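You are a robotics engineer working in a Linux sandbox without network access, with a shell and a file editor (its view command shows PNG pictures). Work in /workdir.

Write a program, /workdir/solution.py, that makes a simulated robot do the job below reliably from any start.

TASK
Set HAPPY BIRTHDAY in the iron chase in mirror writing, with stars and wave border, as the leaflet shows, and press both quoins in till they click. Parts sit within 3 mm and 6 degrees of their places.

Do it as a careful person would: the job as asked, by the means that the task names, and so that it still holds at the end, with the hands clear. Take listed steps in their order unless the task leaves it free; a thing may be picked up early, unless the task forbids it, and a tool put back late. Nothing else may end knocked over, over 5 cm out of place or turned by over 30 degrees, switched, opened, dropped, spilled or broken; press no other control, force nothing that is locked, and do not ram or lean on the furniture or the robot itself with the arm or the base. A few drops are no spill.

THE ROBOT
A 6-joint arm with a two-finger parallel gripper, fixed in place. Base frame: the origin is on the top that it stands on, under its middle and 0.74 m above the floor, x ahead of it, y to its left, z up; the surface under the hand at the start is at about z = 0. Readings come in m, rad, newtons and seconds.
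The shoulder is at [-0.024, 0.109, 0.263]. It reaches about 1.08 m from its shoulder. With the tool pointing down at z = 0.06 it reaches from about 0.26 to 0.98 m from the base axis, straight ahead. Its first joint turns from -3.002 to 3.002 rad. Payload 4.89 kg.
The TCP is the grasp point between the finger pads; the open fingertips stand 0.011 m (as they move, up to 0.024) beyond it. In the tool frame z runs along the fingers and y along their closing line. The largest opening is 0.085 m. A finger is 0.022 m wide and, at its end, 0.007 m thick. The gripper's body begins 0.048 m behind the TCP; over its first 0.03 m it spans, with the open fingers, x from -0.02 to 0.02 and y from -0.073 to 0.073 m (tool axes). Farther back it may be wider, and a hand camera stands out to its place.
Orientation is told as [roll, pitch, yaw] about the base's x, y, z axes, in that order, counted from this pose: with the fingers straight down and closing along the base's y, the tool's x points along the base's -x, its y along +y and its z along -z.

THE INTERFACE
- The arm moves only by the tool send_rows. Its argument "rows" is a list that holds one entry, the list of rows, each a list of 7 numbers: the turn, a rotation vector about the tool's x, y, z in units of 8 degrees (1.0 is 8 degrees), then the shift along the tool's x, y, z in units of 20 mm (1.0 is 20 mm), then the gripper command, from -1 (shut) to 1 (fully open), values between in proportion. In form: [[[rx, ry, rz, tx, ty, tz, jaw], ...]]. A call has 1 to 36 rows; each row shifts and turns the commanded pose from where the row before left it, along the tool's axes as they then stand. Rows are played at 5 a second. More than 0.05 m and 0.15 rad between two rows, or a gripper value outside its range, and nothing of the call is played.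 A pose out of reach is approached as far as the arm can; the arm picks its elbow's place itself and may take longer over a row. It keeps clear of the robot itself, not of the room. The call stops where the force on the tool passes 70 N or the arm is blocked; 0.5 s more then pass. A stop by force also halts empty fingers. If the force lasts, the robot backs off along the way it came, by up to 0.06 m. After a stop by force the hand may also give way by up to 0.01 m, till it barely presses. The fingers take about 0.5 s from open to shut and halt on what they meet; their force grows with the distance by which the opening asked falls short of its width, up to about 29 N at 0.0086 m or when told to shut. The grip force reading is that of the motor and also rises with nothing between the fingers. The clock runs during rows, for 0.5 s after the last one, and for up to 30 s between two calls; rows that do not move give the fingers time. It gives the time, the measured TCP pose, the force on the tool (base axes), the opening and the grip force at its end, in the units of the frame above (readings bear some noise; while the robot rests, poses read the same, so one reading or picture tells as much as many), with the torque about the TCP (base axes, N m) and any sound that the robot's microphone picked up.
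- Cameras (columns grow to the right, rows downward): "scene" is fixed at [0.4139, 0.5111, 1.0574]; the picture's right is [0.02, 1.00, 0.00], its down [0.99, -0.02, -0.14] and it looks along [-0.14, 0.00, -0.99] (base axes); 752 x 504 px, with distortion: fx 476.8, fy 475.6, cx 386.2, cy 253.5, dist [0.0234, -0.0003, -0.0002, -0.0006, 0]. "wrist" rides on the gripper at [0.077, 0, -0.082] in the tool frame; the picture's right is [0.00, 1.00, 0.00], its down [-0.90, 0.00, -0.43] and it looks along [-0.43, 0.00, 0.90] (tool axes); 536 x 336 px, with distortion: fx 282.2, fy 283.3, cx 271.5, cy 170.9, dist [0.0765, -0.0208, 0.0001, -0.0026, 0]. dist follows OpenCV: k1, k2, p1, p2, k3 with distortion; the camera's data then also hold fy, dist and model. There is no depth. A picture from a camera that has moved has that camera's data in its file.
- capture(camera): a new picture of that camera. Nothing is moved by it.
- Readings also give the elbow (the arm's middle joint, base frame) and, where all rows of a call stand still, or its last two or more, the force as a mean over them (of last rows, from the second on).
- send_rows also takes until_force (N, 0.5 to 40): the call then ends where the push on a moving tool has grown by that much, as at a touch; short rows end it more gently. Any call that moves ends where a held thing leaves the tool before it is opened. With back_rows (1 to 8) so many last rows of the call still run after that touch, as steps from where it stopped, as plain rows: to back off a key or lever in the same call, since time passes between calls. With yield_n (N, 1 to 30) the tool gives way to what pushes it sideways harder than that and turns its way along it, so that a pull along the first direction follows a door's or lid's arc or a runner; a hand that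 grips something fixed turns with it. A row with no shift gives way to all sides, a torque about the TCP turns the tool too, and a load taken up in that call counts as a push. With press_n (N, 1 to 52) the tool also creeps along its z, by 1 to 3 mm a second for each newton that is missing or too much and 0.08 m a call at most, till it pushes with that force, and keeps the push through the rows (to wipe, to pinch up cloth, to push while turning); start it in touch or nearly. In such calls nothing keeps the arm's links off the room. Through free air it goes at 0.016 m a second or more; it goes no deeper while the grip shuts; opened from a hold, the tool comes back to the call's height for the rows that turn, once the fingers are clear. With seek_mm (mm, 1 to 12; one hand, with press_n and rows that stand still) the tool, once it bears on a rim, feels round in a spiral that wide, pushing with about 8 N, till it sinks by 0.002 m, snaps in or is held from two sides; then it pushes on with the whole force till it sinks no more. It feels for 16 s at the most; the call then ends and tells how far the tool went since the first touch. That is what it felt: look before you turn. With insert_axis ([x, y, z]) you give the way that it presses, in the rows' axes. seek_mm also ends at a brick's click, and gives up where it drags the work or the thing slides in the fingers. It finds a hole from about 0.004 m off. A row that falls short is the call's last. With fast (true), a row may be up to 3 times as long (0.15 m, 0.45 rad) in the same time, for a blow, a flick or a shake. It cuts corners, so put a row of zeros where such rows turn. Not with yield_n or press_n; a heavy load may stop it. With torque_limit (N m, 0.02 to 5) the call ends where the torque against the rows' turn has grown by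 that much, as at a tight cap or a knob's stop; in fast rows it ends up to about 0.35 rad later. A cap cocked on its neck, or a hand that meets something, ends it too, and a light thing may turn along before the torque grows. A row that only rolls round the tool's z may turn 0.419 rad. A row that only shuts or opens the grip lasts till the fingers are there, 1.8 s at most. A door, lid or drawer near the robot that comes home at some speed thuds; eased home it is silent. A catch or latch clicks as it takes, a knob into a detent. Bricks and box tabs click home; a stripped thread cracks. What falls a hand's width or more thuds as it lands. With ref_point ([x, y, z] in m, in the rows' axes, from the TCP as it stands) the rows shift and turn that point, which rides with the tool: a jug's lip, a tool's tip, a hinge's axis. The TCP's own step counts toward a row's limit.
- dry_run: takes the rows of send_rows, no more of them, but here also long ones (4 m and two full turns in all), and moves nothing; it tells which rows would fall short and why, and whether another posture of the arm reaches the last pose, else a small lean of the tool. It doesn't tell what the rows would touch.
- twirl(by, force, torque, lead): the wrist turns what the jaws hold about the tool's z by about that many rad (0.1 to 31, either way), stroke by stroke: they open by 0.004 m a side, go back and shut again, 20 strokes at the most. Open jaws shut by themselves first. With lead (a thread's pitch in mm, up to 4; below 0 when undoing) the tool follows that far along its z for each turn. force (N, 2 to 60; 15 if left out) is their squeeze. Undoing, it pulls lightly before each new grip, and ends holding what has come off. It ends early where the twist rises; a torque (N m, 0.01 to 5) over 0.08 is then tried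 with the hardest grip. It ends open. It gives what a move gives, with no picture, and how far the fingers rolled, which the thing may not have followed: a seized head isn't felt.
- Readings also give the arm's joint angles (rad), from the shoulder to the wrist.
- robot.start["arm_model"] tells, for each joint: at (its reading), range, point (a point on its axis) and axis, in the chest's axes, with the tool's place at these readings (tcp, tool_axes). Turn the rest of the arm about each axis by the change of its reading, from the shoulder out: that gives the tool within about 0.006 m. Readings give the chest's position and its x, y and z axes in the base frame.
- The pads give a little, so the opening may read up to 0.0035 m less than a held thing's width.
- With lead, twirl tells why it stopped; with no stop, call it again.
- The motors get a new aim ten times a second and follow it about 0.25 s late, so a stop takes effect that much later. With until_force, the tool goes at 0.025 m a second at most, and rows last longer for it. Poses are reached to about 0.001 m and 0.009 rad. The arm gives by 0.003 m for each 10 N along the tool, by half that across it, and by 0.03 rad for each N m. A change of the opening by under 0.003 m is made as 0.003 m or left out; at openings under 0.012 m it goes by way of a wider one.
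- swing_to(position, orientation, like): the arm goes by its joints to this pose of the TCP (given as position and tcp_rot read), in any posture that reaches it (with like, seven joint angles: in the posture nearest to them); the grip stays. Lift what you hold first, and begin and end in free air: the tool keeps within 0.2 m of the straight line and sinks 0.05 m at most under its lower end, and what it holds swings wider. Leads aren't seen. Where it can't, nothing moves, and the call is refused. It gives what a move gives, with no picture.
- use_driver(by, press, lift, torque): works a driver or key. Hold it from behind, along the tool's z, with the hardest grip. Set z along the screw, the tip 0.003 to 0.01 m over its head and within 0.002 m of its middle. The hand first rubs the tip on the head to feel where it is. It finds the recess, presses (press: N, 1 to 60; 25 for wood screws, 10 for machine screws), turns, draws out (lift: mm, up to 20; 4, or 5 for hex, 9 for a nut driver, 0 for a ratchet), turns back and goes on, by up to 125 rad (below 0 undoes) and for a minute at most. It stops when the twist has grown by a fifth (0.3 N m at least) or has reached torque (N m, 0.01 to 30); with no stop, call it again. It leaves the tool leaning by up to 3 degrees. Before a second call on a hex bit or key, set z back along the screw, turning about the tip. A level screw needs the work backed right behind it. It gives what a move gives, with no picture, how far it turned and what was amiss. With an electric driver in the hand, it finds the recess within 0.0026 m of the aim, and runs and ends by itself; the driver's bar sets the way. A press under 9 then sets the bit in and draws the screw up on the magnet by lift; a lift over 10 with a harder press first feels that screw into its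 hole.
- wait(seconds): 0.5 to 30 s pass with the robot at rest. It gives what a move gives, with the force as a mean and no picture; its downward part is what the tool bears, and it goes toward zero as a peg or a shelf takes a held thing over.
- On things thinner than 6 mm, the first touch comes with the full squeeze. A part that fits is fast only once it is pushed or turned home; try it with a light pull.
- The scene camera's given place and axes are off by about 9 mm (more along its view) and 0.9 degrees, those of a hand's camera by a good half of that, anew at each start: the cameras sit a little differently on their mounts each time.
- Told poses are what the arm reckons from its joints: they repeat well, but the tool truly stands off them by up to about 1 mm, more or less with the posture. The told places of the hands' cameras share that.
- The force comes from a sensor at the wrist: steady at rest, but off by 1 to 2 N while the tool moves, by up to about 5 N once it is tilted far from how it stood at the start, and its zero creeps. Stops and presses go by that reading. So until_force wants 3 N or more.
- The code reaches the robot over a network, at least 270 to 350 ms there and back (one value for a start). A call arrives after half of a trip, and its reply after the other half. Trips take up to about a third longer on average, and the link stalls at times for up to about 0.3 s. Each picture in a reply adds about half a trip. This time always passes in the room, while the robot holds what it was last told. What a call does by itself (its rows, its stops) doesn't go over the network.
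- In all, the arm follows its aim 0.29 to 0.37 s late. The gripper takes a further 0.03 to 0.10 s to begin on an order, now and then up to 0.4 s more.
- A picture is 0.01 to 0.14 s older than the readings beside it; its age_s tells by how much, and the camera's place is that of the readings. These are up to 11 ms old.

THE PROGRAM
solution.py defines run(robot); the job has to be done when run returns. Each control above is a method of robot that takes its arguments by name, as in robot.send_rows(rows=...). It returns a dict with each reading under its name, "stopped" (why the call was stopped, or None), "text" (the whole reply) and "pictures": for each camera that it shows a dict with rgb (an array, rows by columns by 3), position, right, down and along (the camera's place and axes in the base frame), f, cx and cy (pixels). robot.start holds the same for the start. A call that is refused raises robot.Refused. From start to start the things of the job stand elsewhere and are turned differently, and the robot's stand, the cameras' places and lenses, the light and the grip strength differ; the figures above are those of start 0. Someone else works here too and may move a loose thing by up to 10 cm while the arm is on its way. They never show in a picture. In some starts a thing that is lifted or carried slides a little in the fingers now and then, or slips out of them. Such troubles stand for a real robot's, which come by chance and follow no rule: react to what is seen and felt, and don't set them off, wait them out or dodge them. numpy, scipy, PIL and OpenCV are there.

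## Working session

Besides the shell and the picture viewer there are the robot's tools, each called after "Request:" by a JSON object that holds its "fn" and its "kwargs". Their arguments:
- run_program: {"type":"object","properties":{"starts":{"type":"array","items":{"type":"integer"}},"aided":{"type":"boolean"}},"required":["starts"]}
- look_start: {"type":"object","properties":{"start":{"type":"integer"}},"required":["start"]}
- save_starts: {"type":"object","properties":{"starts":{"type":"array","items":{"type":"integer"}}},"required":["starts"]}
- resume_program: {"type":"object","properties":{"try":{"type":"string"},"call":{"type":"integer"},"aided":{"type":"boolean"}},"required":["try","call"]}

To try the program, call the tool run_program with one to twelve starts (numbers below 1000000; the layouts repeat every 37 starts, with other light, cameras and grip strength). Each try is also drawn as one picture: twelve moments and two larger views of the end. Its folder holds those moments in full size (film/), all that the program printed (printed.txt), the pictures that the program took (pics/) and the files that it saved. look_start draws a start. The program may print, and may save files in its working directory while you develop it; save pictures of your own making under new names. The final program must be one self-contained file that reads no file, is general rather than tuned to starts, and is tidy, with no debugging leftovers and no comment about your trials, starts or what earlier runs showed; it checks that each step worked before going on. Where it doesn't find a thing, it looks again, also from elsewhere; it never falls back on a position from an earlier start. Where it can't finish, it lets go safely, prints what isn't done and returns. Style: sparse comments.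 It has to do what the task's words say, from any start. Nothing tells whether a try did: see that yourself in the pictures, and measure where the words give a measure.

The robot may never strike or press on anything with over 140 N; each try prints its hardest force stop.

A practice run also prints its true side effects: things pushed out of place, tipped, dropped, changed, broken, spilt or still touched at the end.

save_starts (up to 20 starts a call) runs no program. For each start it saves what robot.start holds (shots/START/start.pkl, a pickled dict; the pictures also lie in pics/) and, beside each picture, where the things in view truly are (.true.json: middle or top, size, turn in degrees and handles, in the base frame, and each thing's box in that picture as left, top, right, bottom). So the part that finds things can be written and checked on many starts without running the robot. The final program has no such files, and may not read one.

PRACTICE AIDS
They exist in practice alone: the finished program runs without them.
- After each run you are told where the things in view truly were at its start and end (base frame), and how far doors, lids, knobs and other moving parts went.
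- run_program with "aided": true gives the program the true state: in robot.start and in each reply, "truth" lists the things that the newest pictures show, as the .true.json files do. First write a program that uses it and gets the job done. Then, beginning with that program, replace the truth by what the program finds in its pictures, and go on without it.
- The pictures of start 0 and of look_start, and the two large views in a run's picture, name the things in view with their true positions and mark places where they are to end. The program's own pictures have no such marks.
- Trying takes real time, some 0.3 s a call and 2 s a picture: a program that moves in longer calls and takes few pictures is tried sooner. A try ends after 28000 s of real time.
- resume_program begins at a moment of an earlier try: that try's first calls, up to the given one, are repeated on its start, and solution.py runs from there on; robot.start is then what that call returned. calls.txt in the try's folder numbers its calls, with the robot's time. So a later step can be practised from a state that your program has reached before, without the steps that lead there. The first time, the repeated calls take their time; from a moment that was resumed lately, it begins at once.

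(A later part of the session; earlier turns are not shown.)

View /workdir/runs/020_start15/film.png

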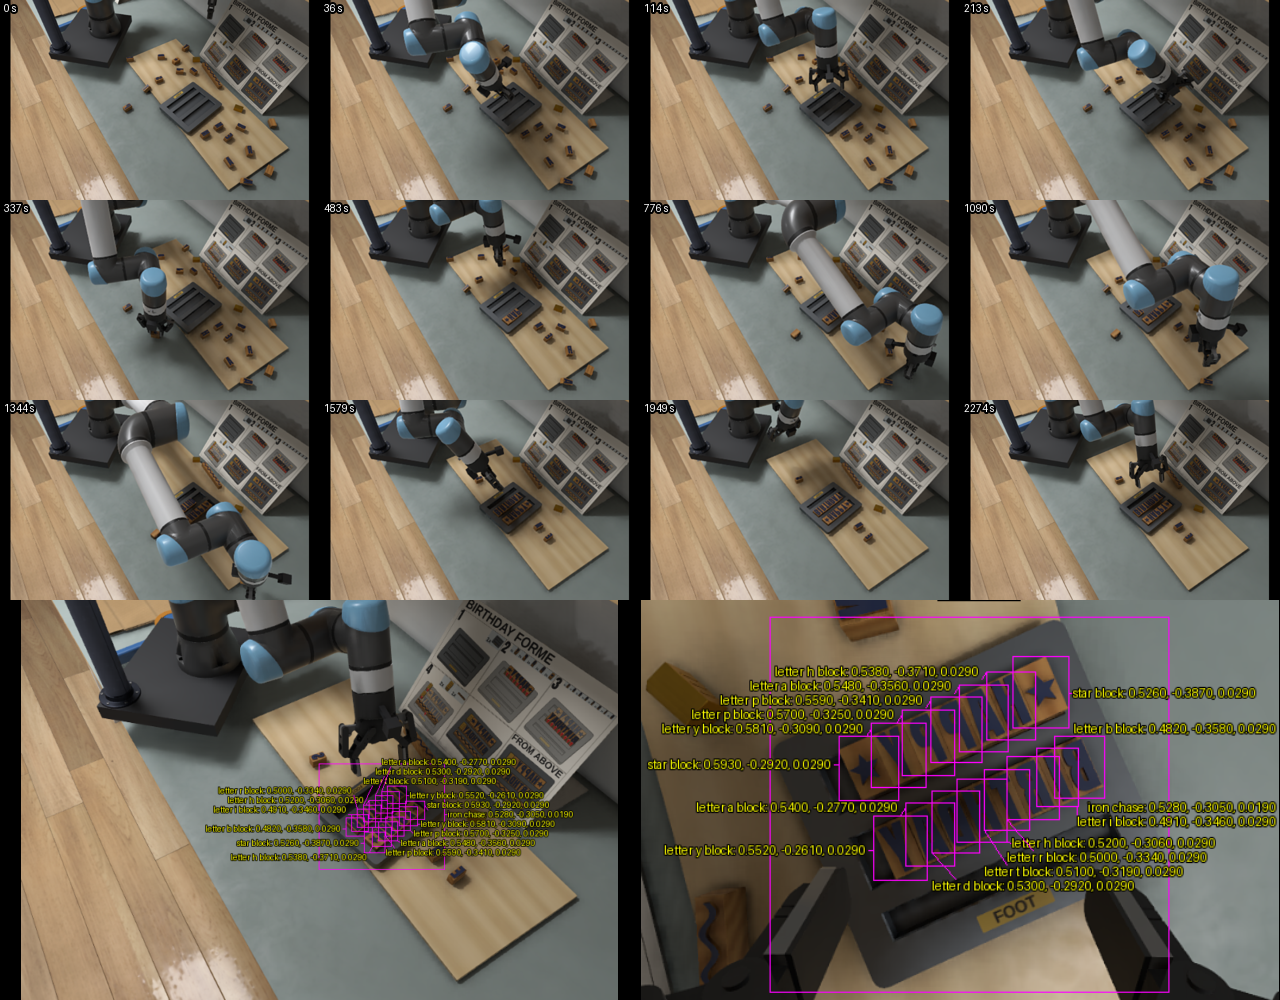

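```bash
cd /workdir && ls && wc -l src/*.py && cat build.sh && cat src/a_base.py src/b_arm.py
```

```text
__pycache__
benches.pkl
board1.py
boards.pkl
build.sh
cal0.pkl
cal10.pkl
cal_3.pkl
cal_b.pkl
cal_l.pkl
calls.py
dev.py
ex.py
exp_lib.py
faces.pkl
fit1.py
glyph.pkl
letters.pkl
mont.py
o1.txt
o2.txt
pics
rp.py
runs
sh.py
shots
solution.py
src
start0
stats.py
sub.py
t1.py
t10.py
t11.py
t12.py
t13.py
t14.py
t15.py
t16.py
t17.py
t18.py
t19.py
t2.py
t20.py
t21.py
t22.py
t23.py
t24.py
t25.py
t26.py
t27.py
t28.py
t29.py
t3.py
t30.py
t31.py
t32.py
t33.py
t34.py
t35.py
t36.py
t37.py
t38.py
t39.py
t4.py
t40.py
t41.py
t5.py
t6.py
t7.py
t8.py
t9.py
t_cal.py
t_glyph.py
t_id.py
t_plan.py
t_plan2.py
tr.sh
und.py
v
    84 src/a_base.py
   301 src/b_arm.py
   270 src/c_view.py
   153 src/d_bench.py
    60 src/dev_tail.py
   175 src/e_parts.py
    67 src/exp_data.py
    27 src/exp_dry.py
    33 src/exp_head.py
    23 src/exp_shelf.py
    59 src/exp_survey.py
   377 src/f_world.py
   258 src/g_plan.py
   443 src/h_job.py
  2330 total
#!/bin/bash
cd /workdir; cat src/?_*.py > solution.py
[ "$1" = dev ] && cat src/dev_tail.py >> solution.py
python3 -m py_compile solution.py
"""Sets HAPPY BIRTHDAY in the chase, with stars and wave border, and locks it with both quoins."""
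from functools import cache, cached_property
from itertools import islice

import cv2
import numpy as np
from scipy.ndimage import gaussian_filter1d, map_coordinates, minimum_filter1d
from scipy.spatial.transform import Rotation

MM = 1e-3
DEG = np.pi / 180
EX, EY, EZ = np.eye(3)
DOWN = np.diag([-1.0, 1.0, -1.0])
inv = np.linalg.inv
norm = np.linalg.norm

BOARD_HALF = np.array([370, 145, 4.5]) * MM
CHASE_HALF = np.array([100.6, 84, 9.5]) * MM
LEAFLET_SLOPE = 60 * DEG
TRAVEL_FLOOR = 0.05


class Trouble(Exception):
    """A step did not work out."""


def turn(axis, angle):
    return Rotation.from_rotvec(np.asarray(axis, float) * angle).as_matrix()


def pose(R=np.eye(3), p=(0, 0, 0)):
    T = np.eye(4)
    T[:3, :3], T[:3, 3] = R, p
    return T


HALF_TURN = pose(turn(EZ, np.pi))


def shifted(T, d):
    return pose(T[:3, :3], T[:3, 3] + d)


def twist(x):
    return pose(Rotation.from_rotvec(x[:3]).as_matrix(), x[3:])


def untwist(T):
    return np.r_[Rotation.from_matrix(T[:3, :3]).as_rotvec(), T[:3, 3]]


def apply(T, P):
    return np.asarray(P) @ T[:3, :3].T + T[:3, 3]


def unit(v):
    return v / np.maximum(norm(v, axis=-1, keepdims=True), 1e-12)


def align(a, b):
    """The least rotation that takes direction a to direction b."""
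    axis = np.cross(a + 1e-9 * EX, b)
    return turn(unit(axis), np.arctan2(norm(axis), a @ b))


def lattice(*axes):
    return np.stack(np.meshgrid(*axes, indexing="ij"), -1).reshape(-1, len(axes))


def corners(half):
    return lattice(*[(-h, h) for h in half])


def box(low, high, frame=np.eye(4)):
    """A box as the pose of its middle and its half sizes."""
    return frame @ pose(p=np.add(low, high) / 2), np.subtract(high, low) / 2


def box_distance(body, P):
    T, half = body
    d = np.abs((P - T[:3, 3]) @ T[:3, :3]) - half
    return norm(np.maximum(d, 0), axis=-1) + np.minimum(d.max(-1), 0)


def fingertip(opening):
    """How far the fingertips stand beyond the TCP."""
    return np.sqrt(0.0575 ** 2 - (opening / 2 - 0.0057) ** 2) - 0.033


def hand_balls(opening):
    """The hand as balls (x, y, z, radius) in the tool frame; the camera comes last."""
    y, z = opening / 2 / MM, fingertip(opening) / MM
    finger = np.vstack([
        lattice(np.linspace(-11, 11, 5), (y, y + 7), (z, z - 6), (0,)),
        lattice((-7.5, 0, 7.5), (y + 3.5,), z - np.array([4, 10, 16, 23, 30]), (3.7,)),
        *[lattice((-7.5, 0, 7.5), (y + 2.8 + back / 2,), (z - back,), (3.7,)) for back in (9, 16, 23, 30, 37)],
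        lattice((-7, 7), (y + 9,), (z - 37,), (7,)),
        lattice((-12, 12), (y + 8,), (z - 46,), (8,)),
        lattice((-8, 8), (y + 25,), (z - 51,), (8,)),
        lattice((-6, 6), (y / 2 + 43,), (z / 2 - 61,), (9,)),
        lattice((-6, 6), (60,), (-73 - y / 3,), (10,)),
        lattice((-8, 8), (y / 2 + 14,), (z / 2 - 62,), (13,))])
    body = np.vstack([
        lattice((0,), (-22, 0, 22), (-78,), (24,)),
        lattice((0,), (0,), (-115, -145, -175, -205), (43,)),
        lattice((-43,), (-7, 7), (-90, -108), (13,)),
        [(55, 0, -108, 12), (82, 0, -93, 25)]])
    return np.vstack([finger, finger * (1, -1, 1, 1), body]) * MM


class Kinematics:
    """Closed-form model of the arm in its elbow-up posture."""

    WRIST, FOREARM, UPPER_ARM = np.s_[:7], np.s_[4:14], np.s_[14:22]
    RADII = np.array([50] * 7 + [46] * 4 + [58] * 3 + [62] * 8 + [22] * 10 + [93] * 2 + [53] * 2) * MM

    def __init__(self, start):
        model = start["arm_model"]
        point, side = np.array(model["point"]), np.array(model["axis"][1])
        tool_z = np.array(model["tool_axes"])[2]
        self.origin = start["chest position"] + point[0]
        self.upper = norm(np.cross(point[3] - point[1], side))
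        self.fore = norm(np.cross(point[4] - point[3], side))
        self.offset = (point[6] - point[0]) @ side
        self.neck = norm(np.cross(point[5] - point[6], tool_z))
        self.hand = (model["tcp"] - point[5]) @ tool_z
        self.limits = np.delete(model["range"], 2, 0) + [
            (0.1, -0.1), (0.1, -0.1), (0.25, -0.1), (0.1, -0.1), (3.4, -0.3), (0.06, -0.06)]

    def solve(self, T):
        """Joint angles, whether they are allowed, and the links as balls, for a stack of poses."""
        z = T[:, :3, 2]
        wrist = T[:, :3, 3] - self.hand * z - self.origin
        reach = np.hypot(wrist[:, 0], wrist[:, 1])
        q1 = np.arctan2(wrist[:, 1], wrist[:, 0]) - np.arcsin(np.minimum(self.offset / reach, 1))
        ahead = np.c_[np.cos(q1), np.sin(q1), 0 * q1]
        side = np.cross(EZ, ahead)
        neck = unit(np.cross(side, z))
        knuckle = wrist + self.neck * neck - self.offset * side
        r, h = (knuckle * ahead).sum(1), knuckle[:, 2]
        bend = (r * r + h * h - self.upper ** 2 - self.fore ** 2) / (2 * self.upper * self.fore)
        q3 = np.arccos(np.clip(bend, -1, 1))
        q2 = np.arctan2(r, h) - np.arctan2(self.fore * np.sin(q3), self.upper + self.fore * np.cos(q3))
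        q4 = q2 + q3 - np.arctan2(neck[:, 2], -(neck * ahead).sum(1))
        q5 = np.arccos(np.clip((side * z).sum(1), -1, 1))
        q6 = np.arctan2(-(T[:, :3, 1] * neck).sum(1), (T[:, :3, 0] * neck).sum(1))
        q = np.c_[q1, q2, q3, q4, q5, q6]
        allowed = ((q > self.limits[:, 0]) & (q < self.limits[:, 1])).all(1) & (r > 0.08)
        elbow = self.upper * (ahead * np.sin(q2)[:, None] + EZ * np.cos(q2)[:, None])
        links = [wrist, wrist - 0.02 * z, wrist + 0.05 * neck]
        links += [knuckle + s * side for s in (self.offset, 0.09, 0.04, -0.01)]
        links += [knuckle + s * (elbow - knuckle) for s in (0.15, 0.35, 0.55, 0.75, 0.88, 1)]
        links += [elbow + 0.07 * side] + [s * elbow + 0.145 * side for s in (0, 0.2, 0.4, 0.6, 0.7, 0.8, 0.9, 1)]
        links += [elbow + 0.205 * side + 0.04 * (ahead * np.cos(a) + EZ * np.sin(a)) for a in np.arange(10) * 36 * DEG]
        links += [s * elbow + 0.149 * side for s in (0.89, 0.97)]
        links += [s * elbow + 0.184 * side + 0.022 * unit(np.cross(side, elbow)) for s in (0.875, 1)]
        return q, allowed, np.stack(links, 1) + self.origin

    def forward(self, q):
        """The tool's poses for a stack of joint angles."""
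        q1, q2, q3, q4, q5, q6 = q.T[..., None]
        ahead = EX * np.cos(q1) + EY * np.sin(q1)
        side = np.cross(EZ, ahead)
        knuckle = sum(length * (ahead * np.sin(a) + EZ * np.cos(a)) for length, a in ((self.upper, q2), (self.fore, q2 + q3)))
        neck = EZ * np.sin(q2 + q3 - q4) - ahead * np.cos(q2 + q3 - q4)
        z = side * np.cos(q5) + np.cross(neck, side) * np.sin(q5)
        x = neck * np.cos(q6) + np.cross(z, neck) * np.sin(q6)
        T = np.tile(np.eye(4), (len(q), 1, 1))
        T[:, :3] = np.stack([x, np.cross(z, x), z, self.origin + knuckle + self.offset * side - self.neck * neck + self.hand * z], -1)
        return T

    def with_last_joint(self, T, q6):
        now = self.solve(T)[0][:, 5]
        return T @ np.array([pose(turn(EZ, a)) for a in q6 - now])


class Arm:
    """Moves the hand, and keeps it and the links off the stand and the boxes in self.room."""

    STAND = [box((-0.13, -0.226, 0), (0.156, 0.116, 0.106)), box((-0.125, -0.217, 0), (-0.051, -0.143, 1))]

    def __init__(self, robot):
        self.robot, self.state = robot, robot.start
        self.model = Kinematics(robot.start)
        self.aim = self.tool
        self.jaw = self.opening
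        self.load = np.zeros((0, 4))
        self.room, self.shunned, self.clicks = [], [], 0

    @property
    def tool(self):
        return pose(Rotation.from_euler("xyz", self.state["tcp_rot"]).as_matrix() @ DOWN, self.state["position"])

    @property
    def opening(self):
        return self.state["opening"]

    @property
    def give(self):
        """How far the force on the tool bends it away from its commanded place."""
        R = self.tool[:3, :3]
        return R @ (self.state["force"] @ R * (0.15, 0.15, 0.3)) * MM

    def follow(self, path, jaw=None, **options):
        """Plays the poses as rows; gives the reason for a stop, or None."""
        if jaw is not None:
            self.jaw = jaw
        command = float(np.clip(self.jaw / 0.0425 - 1, -1, 1))
        for i in range(0, len(path), 36):
            chain = [self.aim, *path[i:i + 36]]
            steps = [untwist(inv(a) @ b) for a, b in zip(chain, chain[1:])]
            rows = [[*map(float, s[:3] / (8 * DEG)), *map(float, s[3:] / 0.02), command] for s in steps]
            self.state = self.robot.send_rows(rows=[rows], **options)
            self.clicks += any(sound in str(self.state.get("heard")) for sound in ("snap", "click"))
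            stopped = self.state["stopped"] or ("out of reach" if "out of reach" in self.state["text"] else None)
            if stopped and "row's line" in stopped:
                self.aim = self.nearest_on(chain)
            elif stopped:
                self.aim = self.tool
            else:
                self.aim = shifted(self.tool, -self.give) if "press_n" in options else chain[-1]
            if "leant on" in self.state["text"]:
                self.room[1:] = [(T, half + 0.004) for T, half in self.room[1:]]
                stopped = "the arm was blocked"
            if stopped:
                return stopped
        return None

    def nearest_on(self, chain):
        here, spots = self.tool[:3, 3], []
        for a, b in zip(chain, chain[1:]):
            d = b[:3, 3] - a[:3, 3]
            spots.append(shifted(a, d * np.clip((here - a[:3, 3]) @ d / max(d @ d, 1e-12), 0, 1)))
        return min(spots, key=lambda T: norm(T[:3, 3] - here))

    @staticmethod
    def line(start, end, step=0.03):
        spin = Rotation.from_matrix(start[:3, :3].T @ end[:3, :3]).as_rotvec()
        d = end[:3, 3] - start[:3, 3]
        n = int(max(norm(d) / step, norm(spin) / 0.13)) + 1
        return [pose(start[:3, :3] @ turn(spin, s), start[:3, 3] + d * s) for s in np.arange(1, n + 1) / n]

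    def move(self, goal, step=0.03, jaw=None, **options):
        return self.follow(self.line(self.aim, goal, step), jaw, **options)

    def grip(self, opening):
        self.follow([self.aim] * 2, opening)

    def clearance(self, poses, opening, boxes=(), floor=0.0, load=None):
        """The least gap of hand, load and links to their surroundings for each pose; -1 out of reach."""
        poses, model = np.asarray(poses), self.model
        q, allowed, links = model.solve(poses)
        balls = hand_balls(opening) if load is None else np.vstack([load, hand_balls(opening)])
        gap = np.full(len(poses), -1.0)
        if not allowed.any():
            return gap
        poses, q, links = poses[allowed], q[allowed], links[allowed]
        hand = balls[:, :3] @ poses[:, :3, :3].transpose(0, 2, 1) + poses[:, None, :3, 3]
        P, radius = np.concatenate([hand, links], 1), np.r_[balls[:, 3], model.RADII]
        gaps = [(P[..., 2] - radius).min(1) - floor]
        low, high = P.min(0) - radius[:, None] - 0.03, P.max(0) + radius[:, None] + 0.03
        for T, half in [*self.STAND, *self.room, *boxes]:
            extent = np.abs(T[:3, :3]) @ half
            near = ((low < T[:3, 3] + extent) & (high > T[:3, 3] - extent)).all(1)
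            if near.any():
                gaps.append((box_distance((T, half), P[:, near]) - radius[near]).min(1))
        end = np.s_[len(balls) - 13:len(balls) + model.WRIST.stop]
        gaps.append((norm(P[:, :end.stop, :2] - model.origin[:2], axis=-1) - radius[:end.stop]).min(1) - 0.07)
        for mine, others in ((np.s_[len(balls) - 1:len(balls)], model.FOREARM), (end, model.UPPER_ARM)):
            apart = norm(P[:, mine, None] - links[:, None, others], axis=-1) - radius[mine, None] - model.RADII[others]
            gaps.append(apart.min((1, 2)))
        gaps += [0.2 * (norm(q - failed, axis=1) - 0.08) for failed in self.shunned]
        gap[allowed] = np.min(gaps, 0)
        return gap

    def shun(self, T):
        """Keeps later plans away from a pose that did not work out."""
        self.shunned.append(self.model.solve(T[None])[0][0])

    def sweep(self, start, end):
        """A path round the base on which the last joint turns evenly and so stays in its range."""
        q6 = self.model.solve(np.array([start, end]))[0][:, 5]
        a, b = (T[:3, 3] - self.model.origin * (1, 1, 0) for T in (start, end))
        tilt = Rotation.from_matrix(align(start[:3, 2], end[:3, 2])).as_rotvec()
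        n = int(max(norm(b - a) / 0.04, np.hypot(norm(tilt), q6[1] - q6[0]) / 0.13)) + 1
        while True:
            s = np.arange(n + 1)[:, None] / n
            places = a + (b - a) * s
            places[:, :2] = unit(places[:, :2]) * (norm(a[:2]) * (1 - s) + norm(b[:2]) * s) + self.model.origin[:2]
            path = np.array([pose(turn(tilt, t) @ start[:3, :3], p) for t, p in zip(s, places)])
            path = self.model.with_last_joint(path, q6[0] + (q6[1] - q6[0]) * s[:, 0])
            steps = np.array([untwist(inv(p) @ q) for p, q in zip(path, path[1:])])
            excess = max(norm(steps[:, :3], axis=1).max() / 0.145, norm(steps[:, 3:], axis=1).max() / 0.045)
            if excess < 1 or n > 200:
                return list(path[1:])
            n = int(n * min(excess, 2)) + 1

    def swing(self, a, b):
        """A path on which all joints turn evenly."""
        n = int(np.abs(b - a) @ (1, 1, 1, 1, 1, 1) / 0.14 + np.abs(b - a) @ (1, 0.9, 0.5, 0.3, 0.3, 0) / 0.06) + 1
        return list(self.model.forward(np.linspace(a, b, n + 1)[1:]))

    def explore(self, goal, passable):
        """Grows trees of joint angles from both ends till they meet; gives the shortened path, or None."""
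        chance, ends = np.random.default_rng(len(self.shunned)), self.model.solve(np.array([self.aim, goal]))[0]
        low, high = np.clip([ends.min(0) - 0.7, ends.max(0) + 0.7], *self.model.limits.T)
        trees = [[[q]] for q in ends]

        def linked(a, b):
            path = np.array([self.model.forward(a[None])[0], *self.swing(a, b)])
            return np.abs(np.diff(self.model.solve(path)[0], axis=0)).max() < 0.2 and passable(path)

        def nearest(tree, q):
            return min(tree, key=lambda branch: norm(branch[-1] - q))

        for k in range(500):
            wish = chance.uniform(low, high)
            branch = nearest(trees[k % 2], wish)
            q = branch[-1] + (wish - branch[-1]) * min(chance.uniform(0.1, 0.8) / norm(wish - branch[-1]), 1)
            if not linked(branch[-1], q):
                continue
            trees[k % 2].append([*branch, q])
            head, tail = (nearest(tree, q) for tree in trees)
            if linked(head[-1], tail[-1]):
                stops, path = head + tail[::-1], []
                while len(stops) > 1:
                    far = next((i for i in range(len(stops) - 1, 1, -1) if linked(stops[0], stops[i])), 1)
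                    path, stops = path + self.swing(stops[0], stops[far]), stops[far:]
                return path
        return None

    def route(self, goal, boxes=()):
        opening = max(self.opening, self.jaw)
        needed = min(0.008, self.clearance([goal], opening, boxes, TRAVEL_FLOOR, self.load)[0] - 0.001)

        def passable(path):
            """Free all along, or getting freer and freer from a tight start."""
            gap = self.clearance(path, opening, boxes, TRAVEL_FLOOR, self.load)
            return gap[-1] > -1 and (gap > np.minimum(np.maximum.accumulate(gap) - 0.0005, needed)).all()

        if needed > -1:
            for rise in (0, 0.015, 0.04, 0.09):
                stops = [self.aim, *[shifted(T, EZ * rise) for T in (self.aim, goal) if rise], goal]
                path = [T for a, b in zip(stops, stops[1:]) for T in self.sweep(a, b)]
                if passable([self.aim, *path]):
                    return path
            path = self.explore(goal, passable)
            if path:
                return path
        self.shun(goal)
        raise Trouble("no free path")

    def travel(self, goal, boxes=(), jaw=None):
        """Goes through free air; there the commanded pose is the measured one, whatever earlier pushes left."""
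        if jaw is not None:
            self.jaw = jaw
        for _ in range(3):
            path = [self.aim, *self.route(goal, boxes)]
            stopped = self.follow(path[1:])
            if stopped:
                if "left the tool" not in stopped:
                    self.back_out(path)
                raise Trouble(stopped)
            miss = untwist(inv(self.aim) @ self.tool)
            if norm(miss[3:]) < 0.003:
                self.aim = self.aim @ twist(0.15 * miss)
                return
            log("short", miss)
            self.follow([self.aim] * 2)
            self.aim = self.tool
        raise Trouble("the arm fell short")

    def back_out(self, path):
        """Goes a little way back along a path on which the arm was stopped."""
        k = np.argmin([norm(untwist(inv(T) @ self.tool) * (0.3, 0.3, 0.3, 1, 1, 1)) for T in path])
        log("BACK OUT", self.state["text"][:400], np.array(self.state["joint angles"]).tolist())
        self.shun(path[min(k + 1, len(path) - 1)])
        self.follow(self.line(self.aim, path[max(k - 1, 0)]) + path[max(k - 3, 0):max(k - 1, 0)][::-1])

    def effort(self, poses):
        """Roughly the seconds that it takes to get to each pose."""
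        q = self.model.solve(np.array([self.aim, *poses]))[0]
        return (np.abs(q[1:] - q[0]) * (2, 1, 1, 1.2, 1.2, 1.4)).max(1)
```

```bash
cd /workdir && cat src/g_plan.py
```

```text
HOVER = 0.055


class Slot:
    """A part's place in the chase's frame."""

    def __init__(self, kind, channel, x):
        self.kind, self.channel = kind, channel
        self.seat = pose(p=(x, CHANNELS[channel][:, 1].mean(), FLOOR + kind.half[2]))

    def holds(self, T):
        """Whether a part at the pose T sits in this place."""
        miss = untwist(inv(self.seat) @ T)
        return norm(miss[3:]) < 0.005 and norm(miss[:3] * (0.55, 1, 1)) < 6 * DEG and displacement(self.kind.half, T, self.seat) < 0.007


def forme():
    """The slots in the order of work. In mirror writing each line begins at the right."""
    slots, quoins, end = [], [], CHANNELS[0][:, 0].max()
    for channel, line in enumerate(("*HAPPY*", "BIRTHDAY")):
        edge = end
        for letter in line:
            slots.append(Slot(TYPE[letter], channel, edge - TYPE[letter].half[0]))
            edge -= 2 * TYPE[letter].half[0]
        quoins.append(Slot(QUOIN, channel, (edge - end) / 2))
    return slots + [Slot(WAVE, 2, 0)] + quoins


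class Grasp:
    """A tool pose in the part's frame, with the part's width between the fingers; askew, it takes the corners."""

    def __init__(self, tool, width, margin=0.006, askew=False):
        self.tool, self.width, self.opening, self.askew = tool, width, width + 2 * margin, askew


def hover(T):
    """The pose from which open fingers come beside a part: from above, or from behind if it is a tall one."""
    raised = np.array(T)
    raised[..., :3, 3] += HOVER * np.where(T[..., 2:3, 3] > 0.055, -T[..., :3, 2], unit(EZ - T[..., 2:3, 1] * T[..., :3, 1]))
    return raised


def as_balls(half, T):
    P = lattice(*[np.linspace(-h, h, int(h / 0.012) + 2) for h in half])
    return np.c_[apply(T, P), np.zeros(len(P))]


def displacement(half, a, b):
    return norm(apply(a, corners(half)) - apply(b, corners(half)), axis=1).max()


def headroom(part, tools, width, up):
    """How far the hand stays above the part's lowest point when that direction of the part is up."""
    balls = hand_balls(width)
    heights = (up @ tools[:, :3, :3]) @ balls[:, :3].T + (tools[:, :3, 3] @ up)[:, None] - balls[:, 3]
    return heights.min(1) + np.abs(up) @ part.half


def one_per_turn(poses, costs):
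    """The index of the cheapest pose of each orientation, the cheapest first; infinite costs are left out."""
    best = {}
    for k in np.argsort(costs)[:np.isfinite(costs).sum()]:
        best.setdefault(poses[k][:3, :3].tobytes(), k)
    return list(best.values())


def turns_to_upright(kind, up):
    if up[2] or (kind is WAVE and up[1]):
        return 0 if up[2] > 0 else 2
    return 1


@cache
def grasps(kind, axis):
    """Tool poses that close along the axis and cover enough of the part, with a cost for each."""
    low, high = np.r_[-kind.half[:2], kind.flank.min() if axis == 0 else -kind.half[2]], np.r_[kind.half[:2], kind.flank.max()]
    face = lattice(*[(0,) if k == axis else np.arange(low[k] + 0.001, high[k], 0.002) for k in range(3)])
    tips = lattice(*[(0,) if k == axis else np.linspace(-h - 0.002, h + 0.002, 19) for k, h in enumerate(kind.half)])
    y, tools, costs = np.eye(3)[axis], [], []
    for angle in np.arange(0, 360, 10) * DEG:
        z = turn(y, angle) @ np.roll(y, 1)
        x = np.cross(y, z)
        offset = face - tips[:, None]
        covered = (np.abs(offset @ x) < 0.011) & (np.abs(offset @ z + 0.015) < 0.015)
        area = covered.sum(1) * 4
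        lever = norm(covered @ face, axis=1) / np.maximum(covered.sum(1), 1)
        for k in np.flatnonzero((area > 55) & (lever < 0.036)):
            T = pose(np.c_[x, y, z], tips[k] - z * fingertip(2 * kind.half[axis]))
            tools += [T, T @ HALF_TURN]
            costs += [300 / min(area[k], 260) + lever[k] / 0.03 + (axis == 2) * 0.5] * 2
    return np.array(tools), np.array(costs)


class Planner:
    """Chooses how to take a part, and where to put it down if it cannot go straight into the chase."""

    def __init__(self, bench):
        self.bench, self.arm = bench, bench.arm

    def obstacles(self, part):
        return [self.bench.board.box, *self.bench.chase.bars, *self.bench.boxes(part)]

    def room_for(self, tools, grasp, boxes):
        """The hand's least clearance while it comes down to the poses and shuts."""
        gap = self.arm.clearance(tools, grasp.width, boxes)
        for share in (0, 0.3, 1):
            free = gap > 0
            if free.any():
                raised = tools[free] + share * (hover(tools[free]) - tools[free])
                gap[free] = np.minimum(gap[free], self.arm.clearance(raised, grasp.opening, boxes))
        return gap

    def setting_grasps(self, kind, slot):
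        """Grasps from above that leave the part's right side free and can reach the slot, if one is given."""
        width, found = 2 * kind.half[1], []
        for pitch in np.array([0, -10, 10, -20, 20]) * DEG:
            tip = np.array([0 if kind is WAVE else kind.half[0] - 0.013, 0, kind.half[2] - 0.0095 + 0.011 * abs(pitch)])
            for roll in (0, np.pi):
                R = turn(EY, pitch) @ turn(EZ, roll) @ DOWN
                tool = pose(R, tip - R[:, 2] * fingertip(width))
                put = self.bench.chase.pose @ slot.seat @ tool if slot else None
                if not slot or self.arm.clearance([put, hover(put)], width).min() > 0.002:
                    found += [Grasp(tool, width, margin) for margin in (0.006, 0.003)]
            if found:
                break
        return found

    def setting_grasp(self, part, slot):
        """The best grasp that takes the part straight to the slot, or None; a part may count as turned round."""
        options = []
        for T in part.equal_poses:
            for grasp in self.setting_grasps(part.kind, slot):
                ends = np.array([T, self.bench.chase.pose @ slot.seat]) @ grasp.tool
                if self.room_for(ends[:1], grasp, self.obstacles(part))[0] > 0.002:
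                    roll = np.ptp(self.arm.model.solve(ends)[0][:, 5])
                    options.append((self.arm.effort(ends)[0] + roll + 10 * (grasp.opening < grasp.width + 0.01), grasp, T))
        if not options:
            return None
        _, grasp, part.pose = min(options, key=lambda option: option[0])
        return grasp

    def pickups(self, part, T, up, skew):
        """For each direction the best grasp that takes the part at the pose T and can land it with its axis up upward."""
        options = []
        for axis in range(3):
            width = 2 * part.half @ np.abs(turn(up, skew)[:, axis])
            if up[axis] or abs(T[2, axis]) > 0.6 or width > 0.06:
                continue
            tools, costs = grasps(part.kind, axis)
            tools = pose(turn(up, skew)) @ tools
            lean, landing_lean = -tools[:, :3, 2] @ T[2, :3], -tools[:, :3, 2] @ up
            keep = (lean > 0.3) & (landing_lean > 0.3)
            tools, costs = tools[keep], (costs + 2 * (1 - lean) + 2 * (1 - landing_lean))[keep]
            above = headroom(part, tools, width, up)
            keep = (above > 0.002) & (headroom(part, tools, width, T[2, :3]) > 0.0015)
            tools, costs, above = tools[keep], costs[keep], above[keep]
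            if not keep.any():
                continue
            for margin in (0.006, 0.003):
                taken, jaws = T @ tools, Grasp(None, width, margin)
                gap = self.room_for(taken, jaws, self.obstacles(part))
                gap[self.arm.clearance(taken, jaws.opening, [(T, part.half)]) < 0.001] = 0
                gap[self.arm.clearance(hover(taken), jaws.opening, [(T, part.half)]) < 0.008] = 0
                total = costs + 0.1 * self.arm.effort(taken) + (margin < 0.006)
                total += np.maximum(0.004 - gap, 0) / 0.002 + np.maximum(0.004 - above, 0) / 0.002
                options += [(total[k], Grasp(tools[k], width, margin, skew != 0)) for k in np.flatnonzero(gap > 0.0015)]
        return [options[k][1] for k in one_per_turn([grasp.tool for _, grasp in options], [c for c, _ in options])]

    def landings(self, part, up):
        """Free, level places for the part with its axis up upward, with a cost for each."""
        bench = self.bench
        spots = lattice(np.arange(-0.3, 0.35, 0.03), np.arange(-0.3, 0.11, 0.03), (0,))
        places = apply(bench.board.pose, spots)
        turns = np.array([turn(EZ, a) @ align(up, EZ) for a in np.arange(0, 360, 30) * DEG])
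        reach = norm(places[:, :2] - self.arm.model.origin[:2], axis=1)
        levels = bench.level(places)
        poses = np.array([resting(part.kind, R, p, level) for p, level in zip(places, levels) for R in turns])
        cost = np.repeat(3 * norm(places - bench.chase.place, axis=1) + 20 * (reach - 0.58) ** 2 + (levels == 0), len(turns))
        halo = as_balls((part.half + 0.015) * (up == 0), np.eye(4))[:, :3]
        P = halo @ poses[:, :3, :3].transpose(0, 2, 1) + poses[:, None, :3, 3]
        level = bench.level(P)
        P[..., 2] = 0.015
        gap = np.min([box_distance(body, P).min(1) for body in [bench.chase.box, *bench.boxes(part), *self.arm.STAND]], 0)
        keep = (np.ptp(level, axis=1) == 0) & (gap > 0.012)
        return poses[keep], (cost + np.maximum(0.04 - gap, 0) / 0.015)[keep]

    def transfers(self, part, T, up, slot, skew=0):
        """Yields grasps, each with a pose in which it can put the part down; an upright part can be set from there."""
        options = self.pickups(part, T, up, skew)
        if not options:
            return
        boxes, (poses, cost) = self.obstacles(part), self.landings(part, up)
        if up[2] > 0:
            free = np.zeros(len(poses), bool)
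            for grasp in self.setting_grasps(part.kind, slot)[::2]:
                taken = poses @ grasp.tool
                free |= (self.room_for(taken, grasp, boxes) > 0.005) & (self.arm.clearance(hover(taken), grasp.opening) > 0.02)
            poses, cost = poses[free], cost[free]
        for grasp in options if len(poses) else ():
            put = poses @ grasp.tool
            good = self.arm.clearance(hover(put), grasp.opening, boxes, 0.02) > 0.012
            good &= self.arm.clearance(put, grasp.width, boxes) > 0.0015
            good &= self.arm.clearance(put, grasp.width + 0.008, boxes) > 0.0015
            q = self.arm.model.solve(np.array([T @ grasp.tool, *put]))[0]
            total = cost + 0.2 * np.abs(q[1:] - q[0]).max(1) + 2 * np.maximum(np.abs(q[1:, 5]) - 2.6, 0)
            for k in one_per_turn(poses, np.where(good, total, np.inf))[::2]:
                if self.arm.clearance([hover(put[k])], grasp.opening, [(poses[k], part.half)]) > 0.009:
                    yield grasp, poses[k]

    def transfer(self, part, slot, T=None, moves=4):
        """The first grasp and landing of a way to get the part upright and free to be set; None if there is none."""
        T = part.pose if T is None else T
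        now = Part(part.kind, T).up
        turns = turns_to_upright(part.kind, now)
        ups = [[EZ], [EZ], [EX, -EX]][turns]
        for up in ups + [now] * (0 < turns < moves):
            for grasp, landing in islice(self.transfers(part, T, up, slot), 10):
                if up[2] > 0 or self.transfer(part, slot, landing, turns_to_upright(part.kind, up)):
                    return grasp, landing
        return None

    def fetch(self, part, slot):
        """A grasp askew to the part's sides, with a landing, for a part that the hand cannot face squarely."""
        skews = np.array([12, -12, 24, -24, 36, -36, 45, -45]) * DEG
        return next((plan for skew in skews for plan in self.transfers(part, part.pose, part.up, slot, skew)), None)

    def pushers(self, part, way, reach):
        """Tool poses in which the shut fingertips stand a little behind the part, the most upright first."""
        side, bottom = np.cross(EZ, way), part.place[2] - np.abs(part.pose[2, :3]) @ part.half
        heading = turn(EZ, np.arctan2(way[1], way[0])) @ DOWN
        leans = sorted(lattice((0, -15, 15, -30, 30), (0, -15, 15, -30, 30)) * DEG, key=norm)
        turns = np.array([turn(way, a) @ turn(side, b) @ turn(EZ, k * np.pi / 2) @ heading for a, b in leans for k in range(4)])
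        tips = lattice((-0.011, 0.011), (-0.007, 0.007), (fingertip(0),)) @ turns.transpose(0, 2, 1)
        places = (part.place - way * (reach + 0.008)) * (1, 1, 0) - (tips.mean(1) @ side)[:, None] * side
        places -= (tips @ way).max(1)[:, None] * way + tips[..., 2].min(1)[:, None] * EZ
        heights = [h for h in bottom + np.array([0.004, 0.008, 0.012]) if h < 2 * part.place[2] - bottom - 0.004]
        return np.array([pose(R, p + EZ * h) for R, p in zip(turns, places) for h in heights])

    def shove(self, part, slot):
        """The ends of a push that brings the part to where it can be taken, or None."""
        T, boxes = part.pose, self.obstacles(part)
        body = as_balls(part.half - 0.002, T)[:, :3]
        ways = [(unit(T[:3, k] * (s, s, 0)), part.half[k]) for k in range(3) for s in (1, -1) if abs(T[2, k]) < 0.6]
        for length in (0.03, 0.05, 0.08, 0.12, 0.16, 0.21, 0.26, 0.31, 0.37):
            for way, reach in ways:
                track = np.linspace(0, length, int(length / 0.01) + 1)[:, None] * way
                if min(box_distance(other, body + track[:, None]).min() for other in boxes + self.arm.room + self.arm.STAND) < -0.001:
                    continue
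                if np.ptp(self.bench.level(part.place + track)) > 0:
                    continue
                tools = self.pushers(part, way, reach)
                tools = tools[self.room_for(tools, Grasp(None, 0, 0), [part.box, *boxes]) > 0.002]
                for d in track + way * 0.008:
                    if len(tools):
                        tools = tools[self.arm.clearance([shifted(tool, d) for tool in tools], 0, boxes) > 0.002]
                if len(tools) and self.transfer(part, slot, shifted(T, way * (length - 0.015))):
                    return tools[0], shifted(tools[0], way * (length + 0.008))
        return None
```

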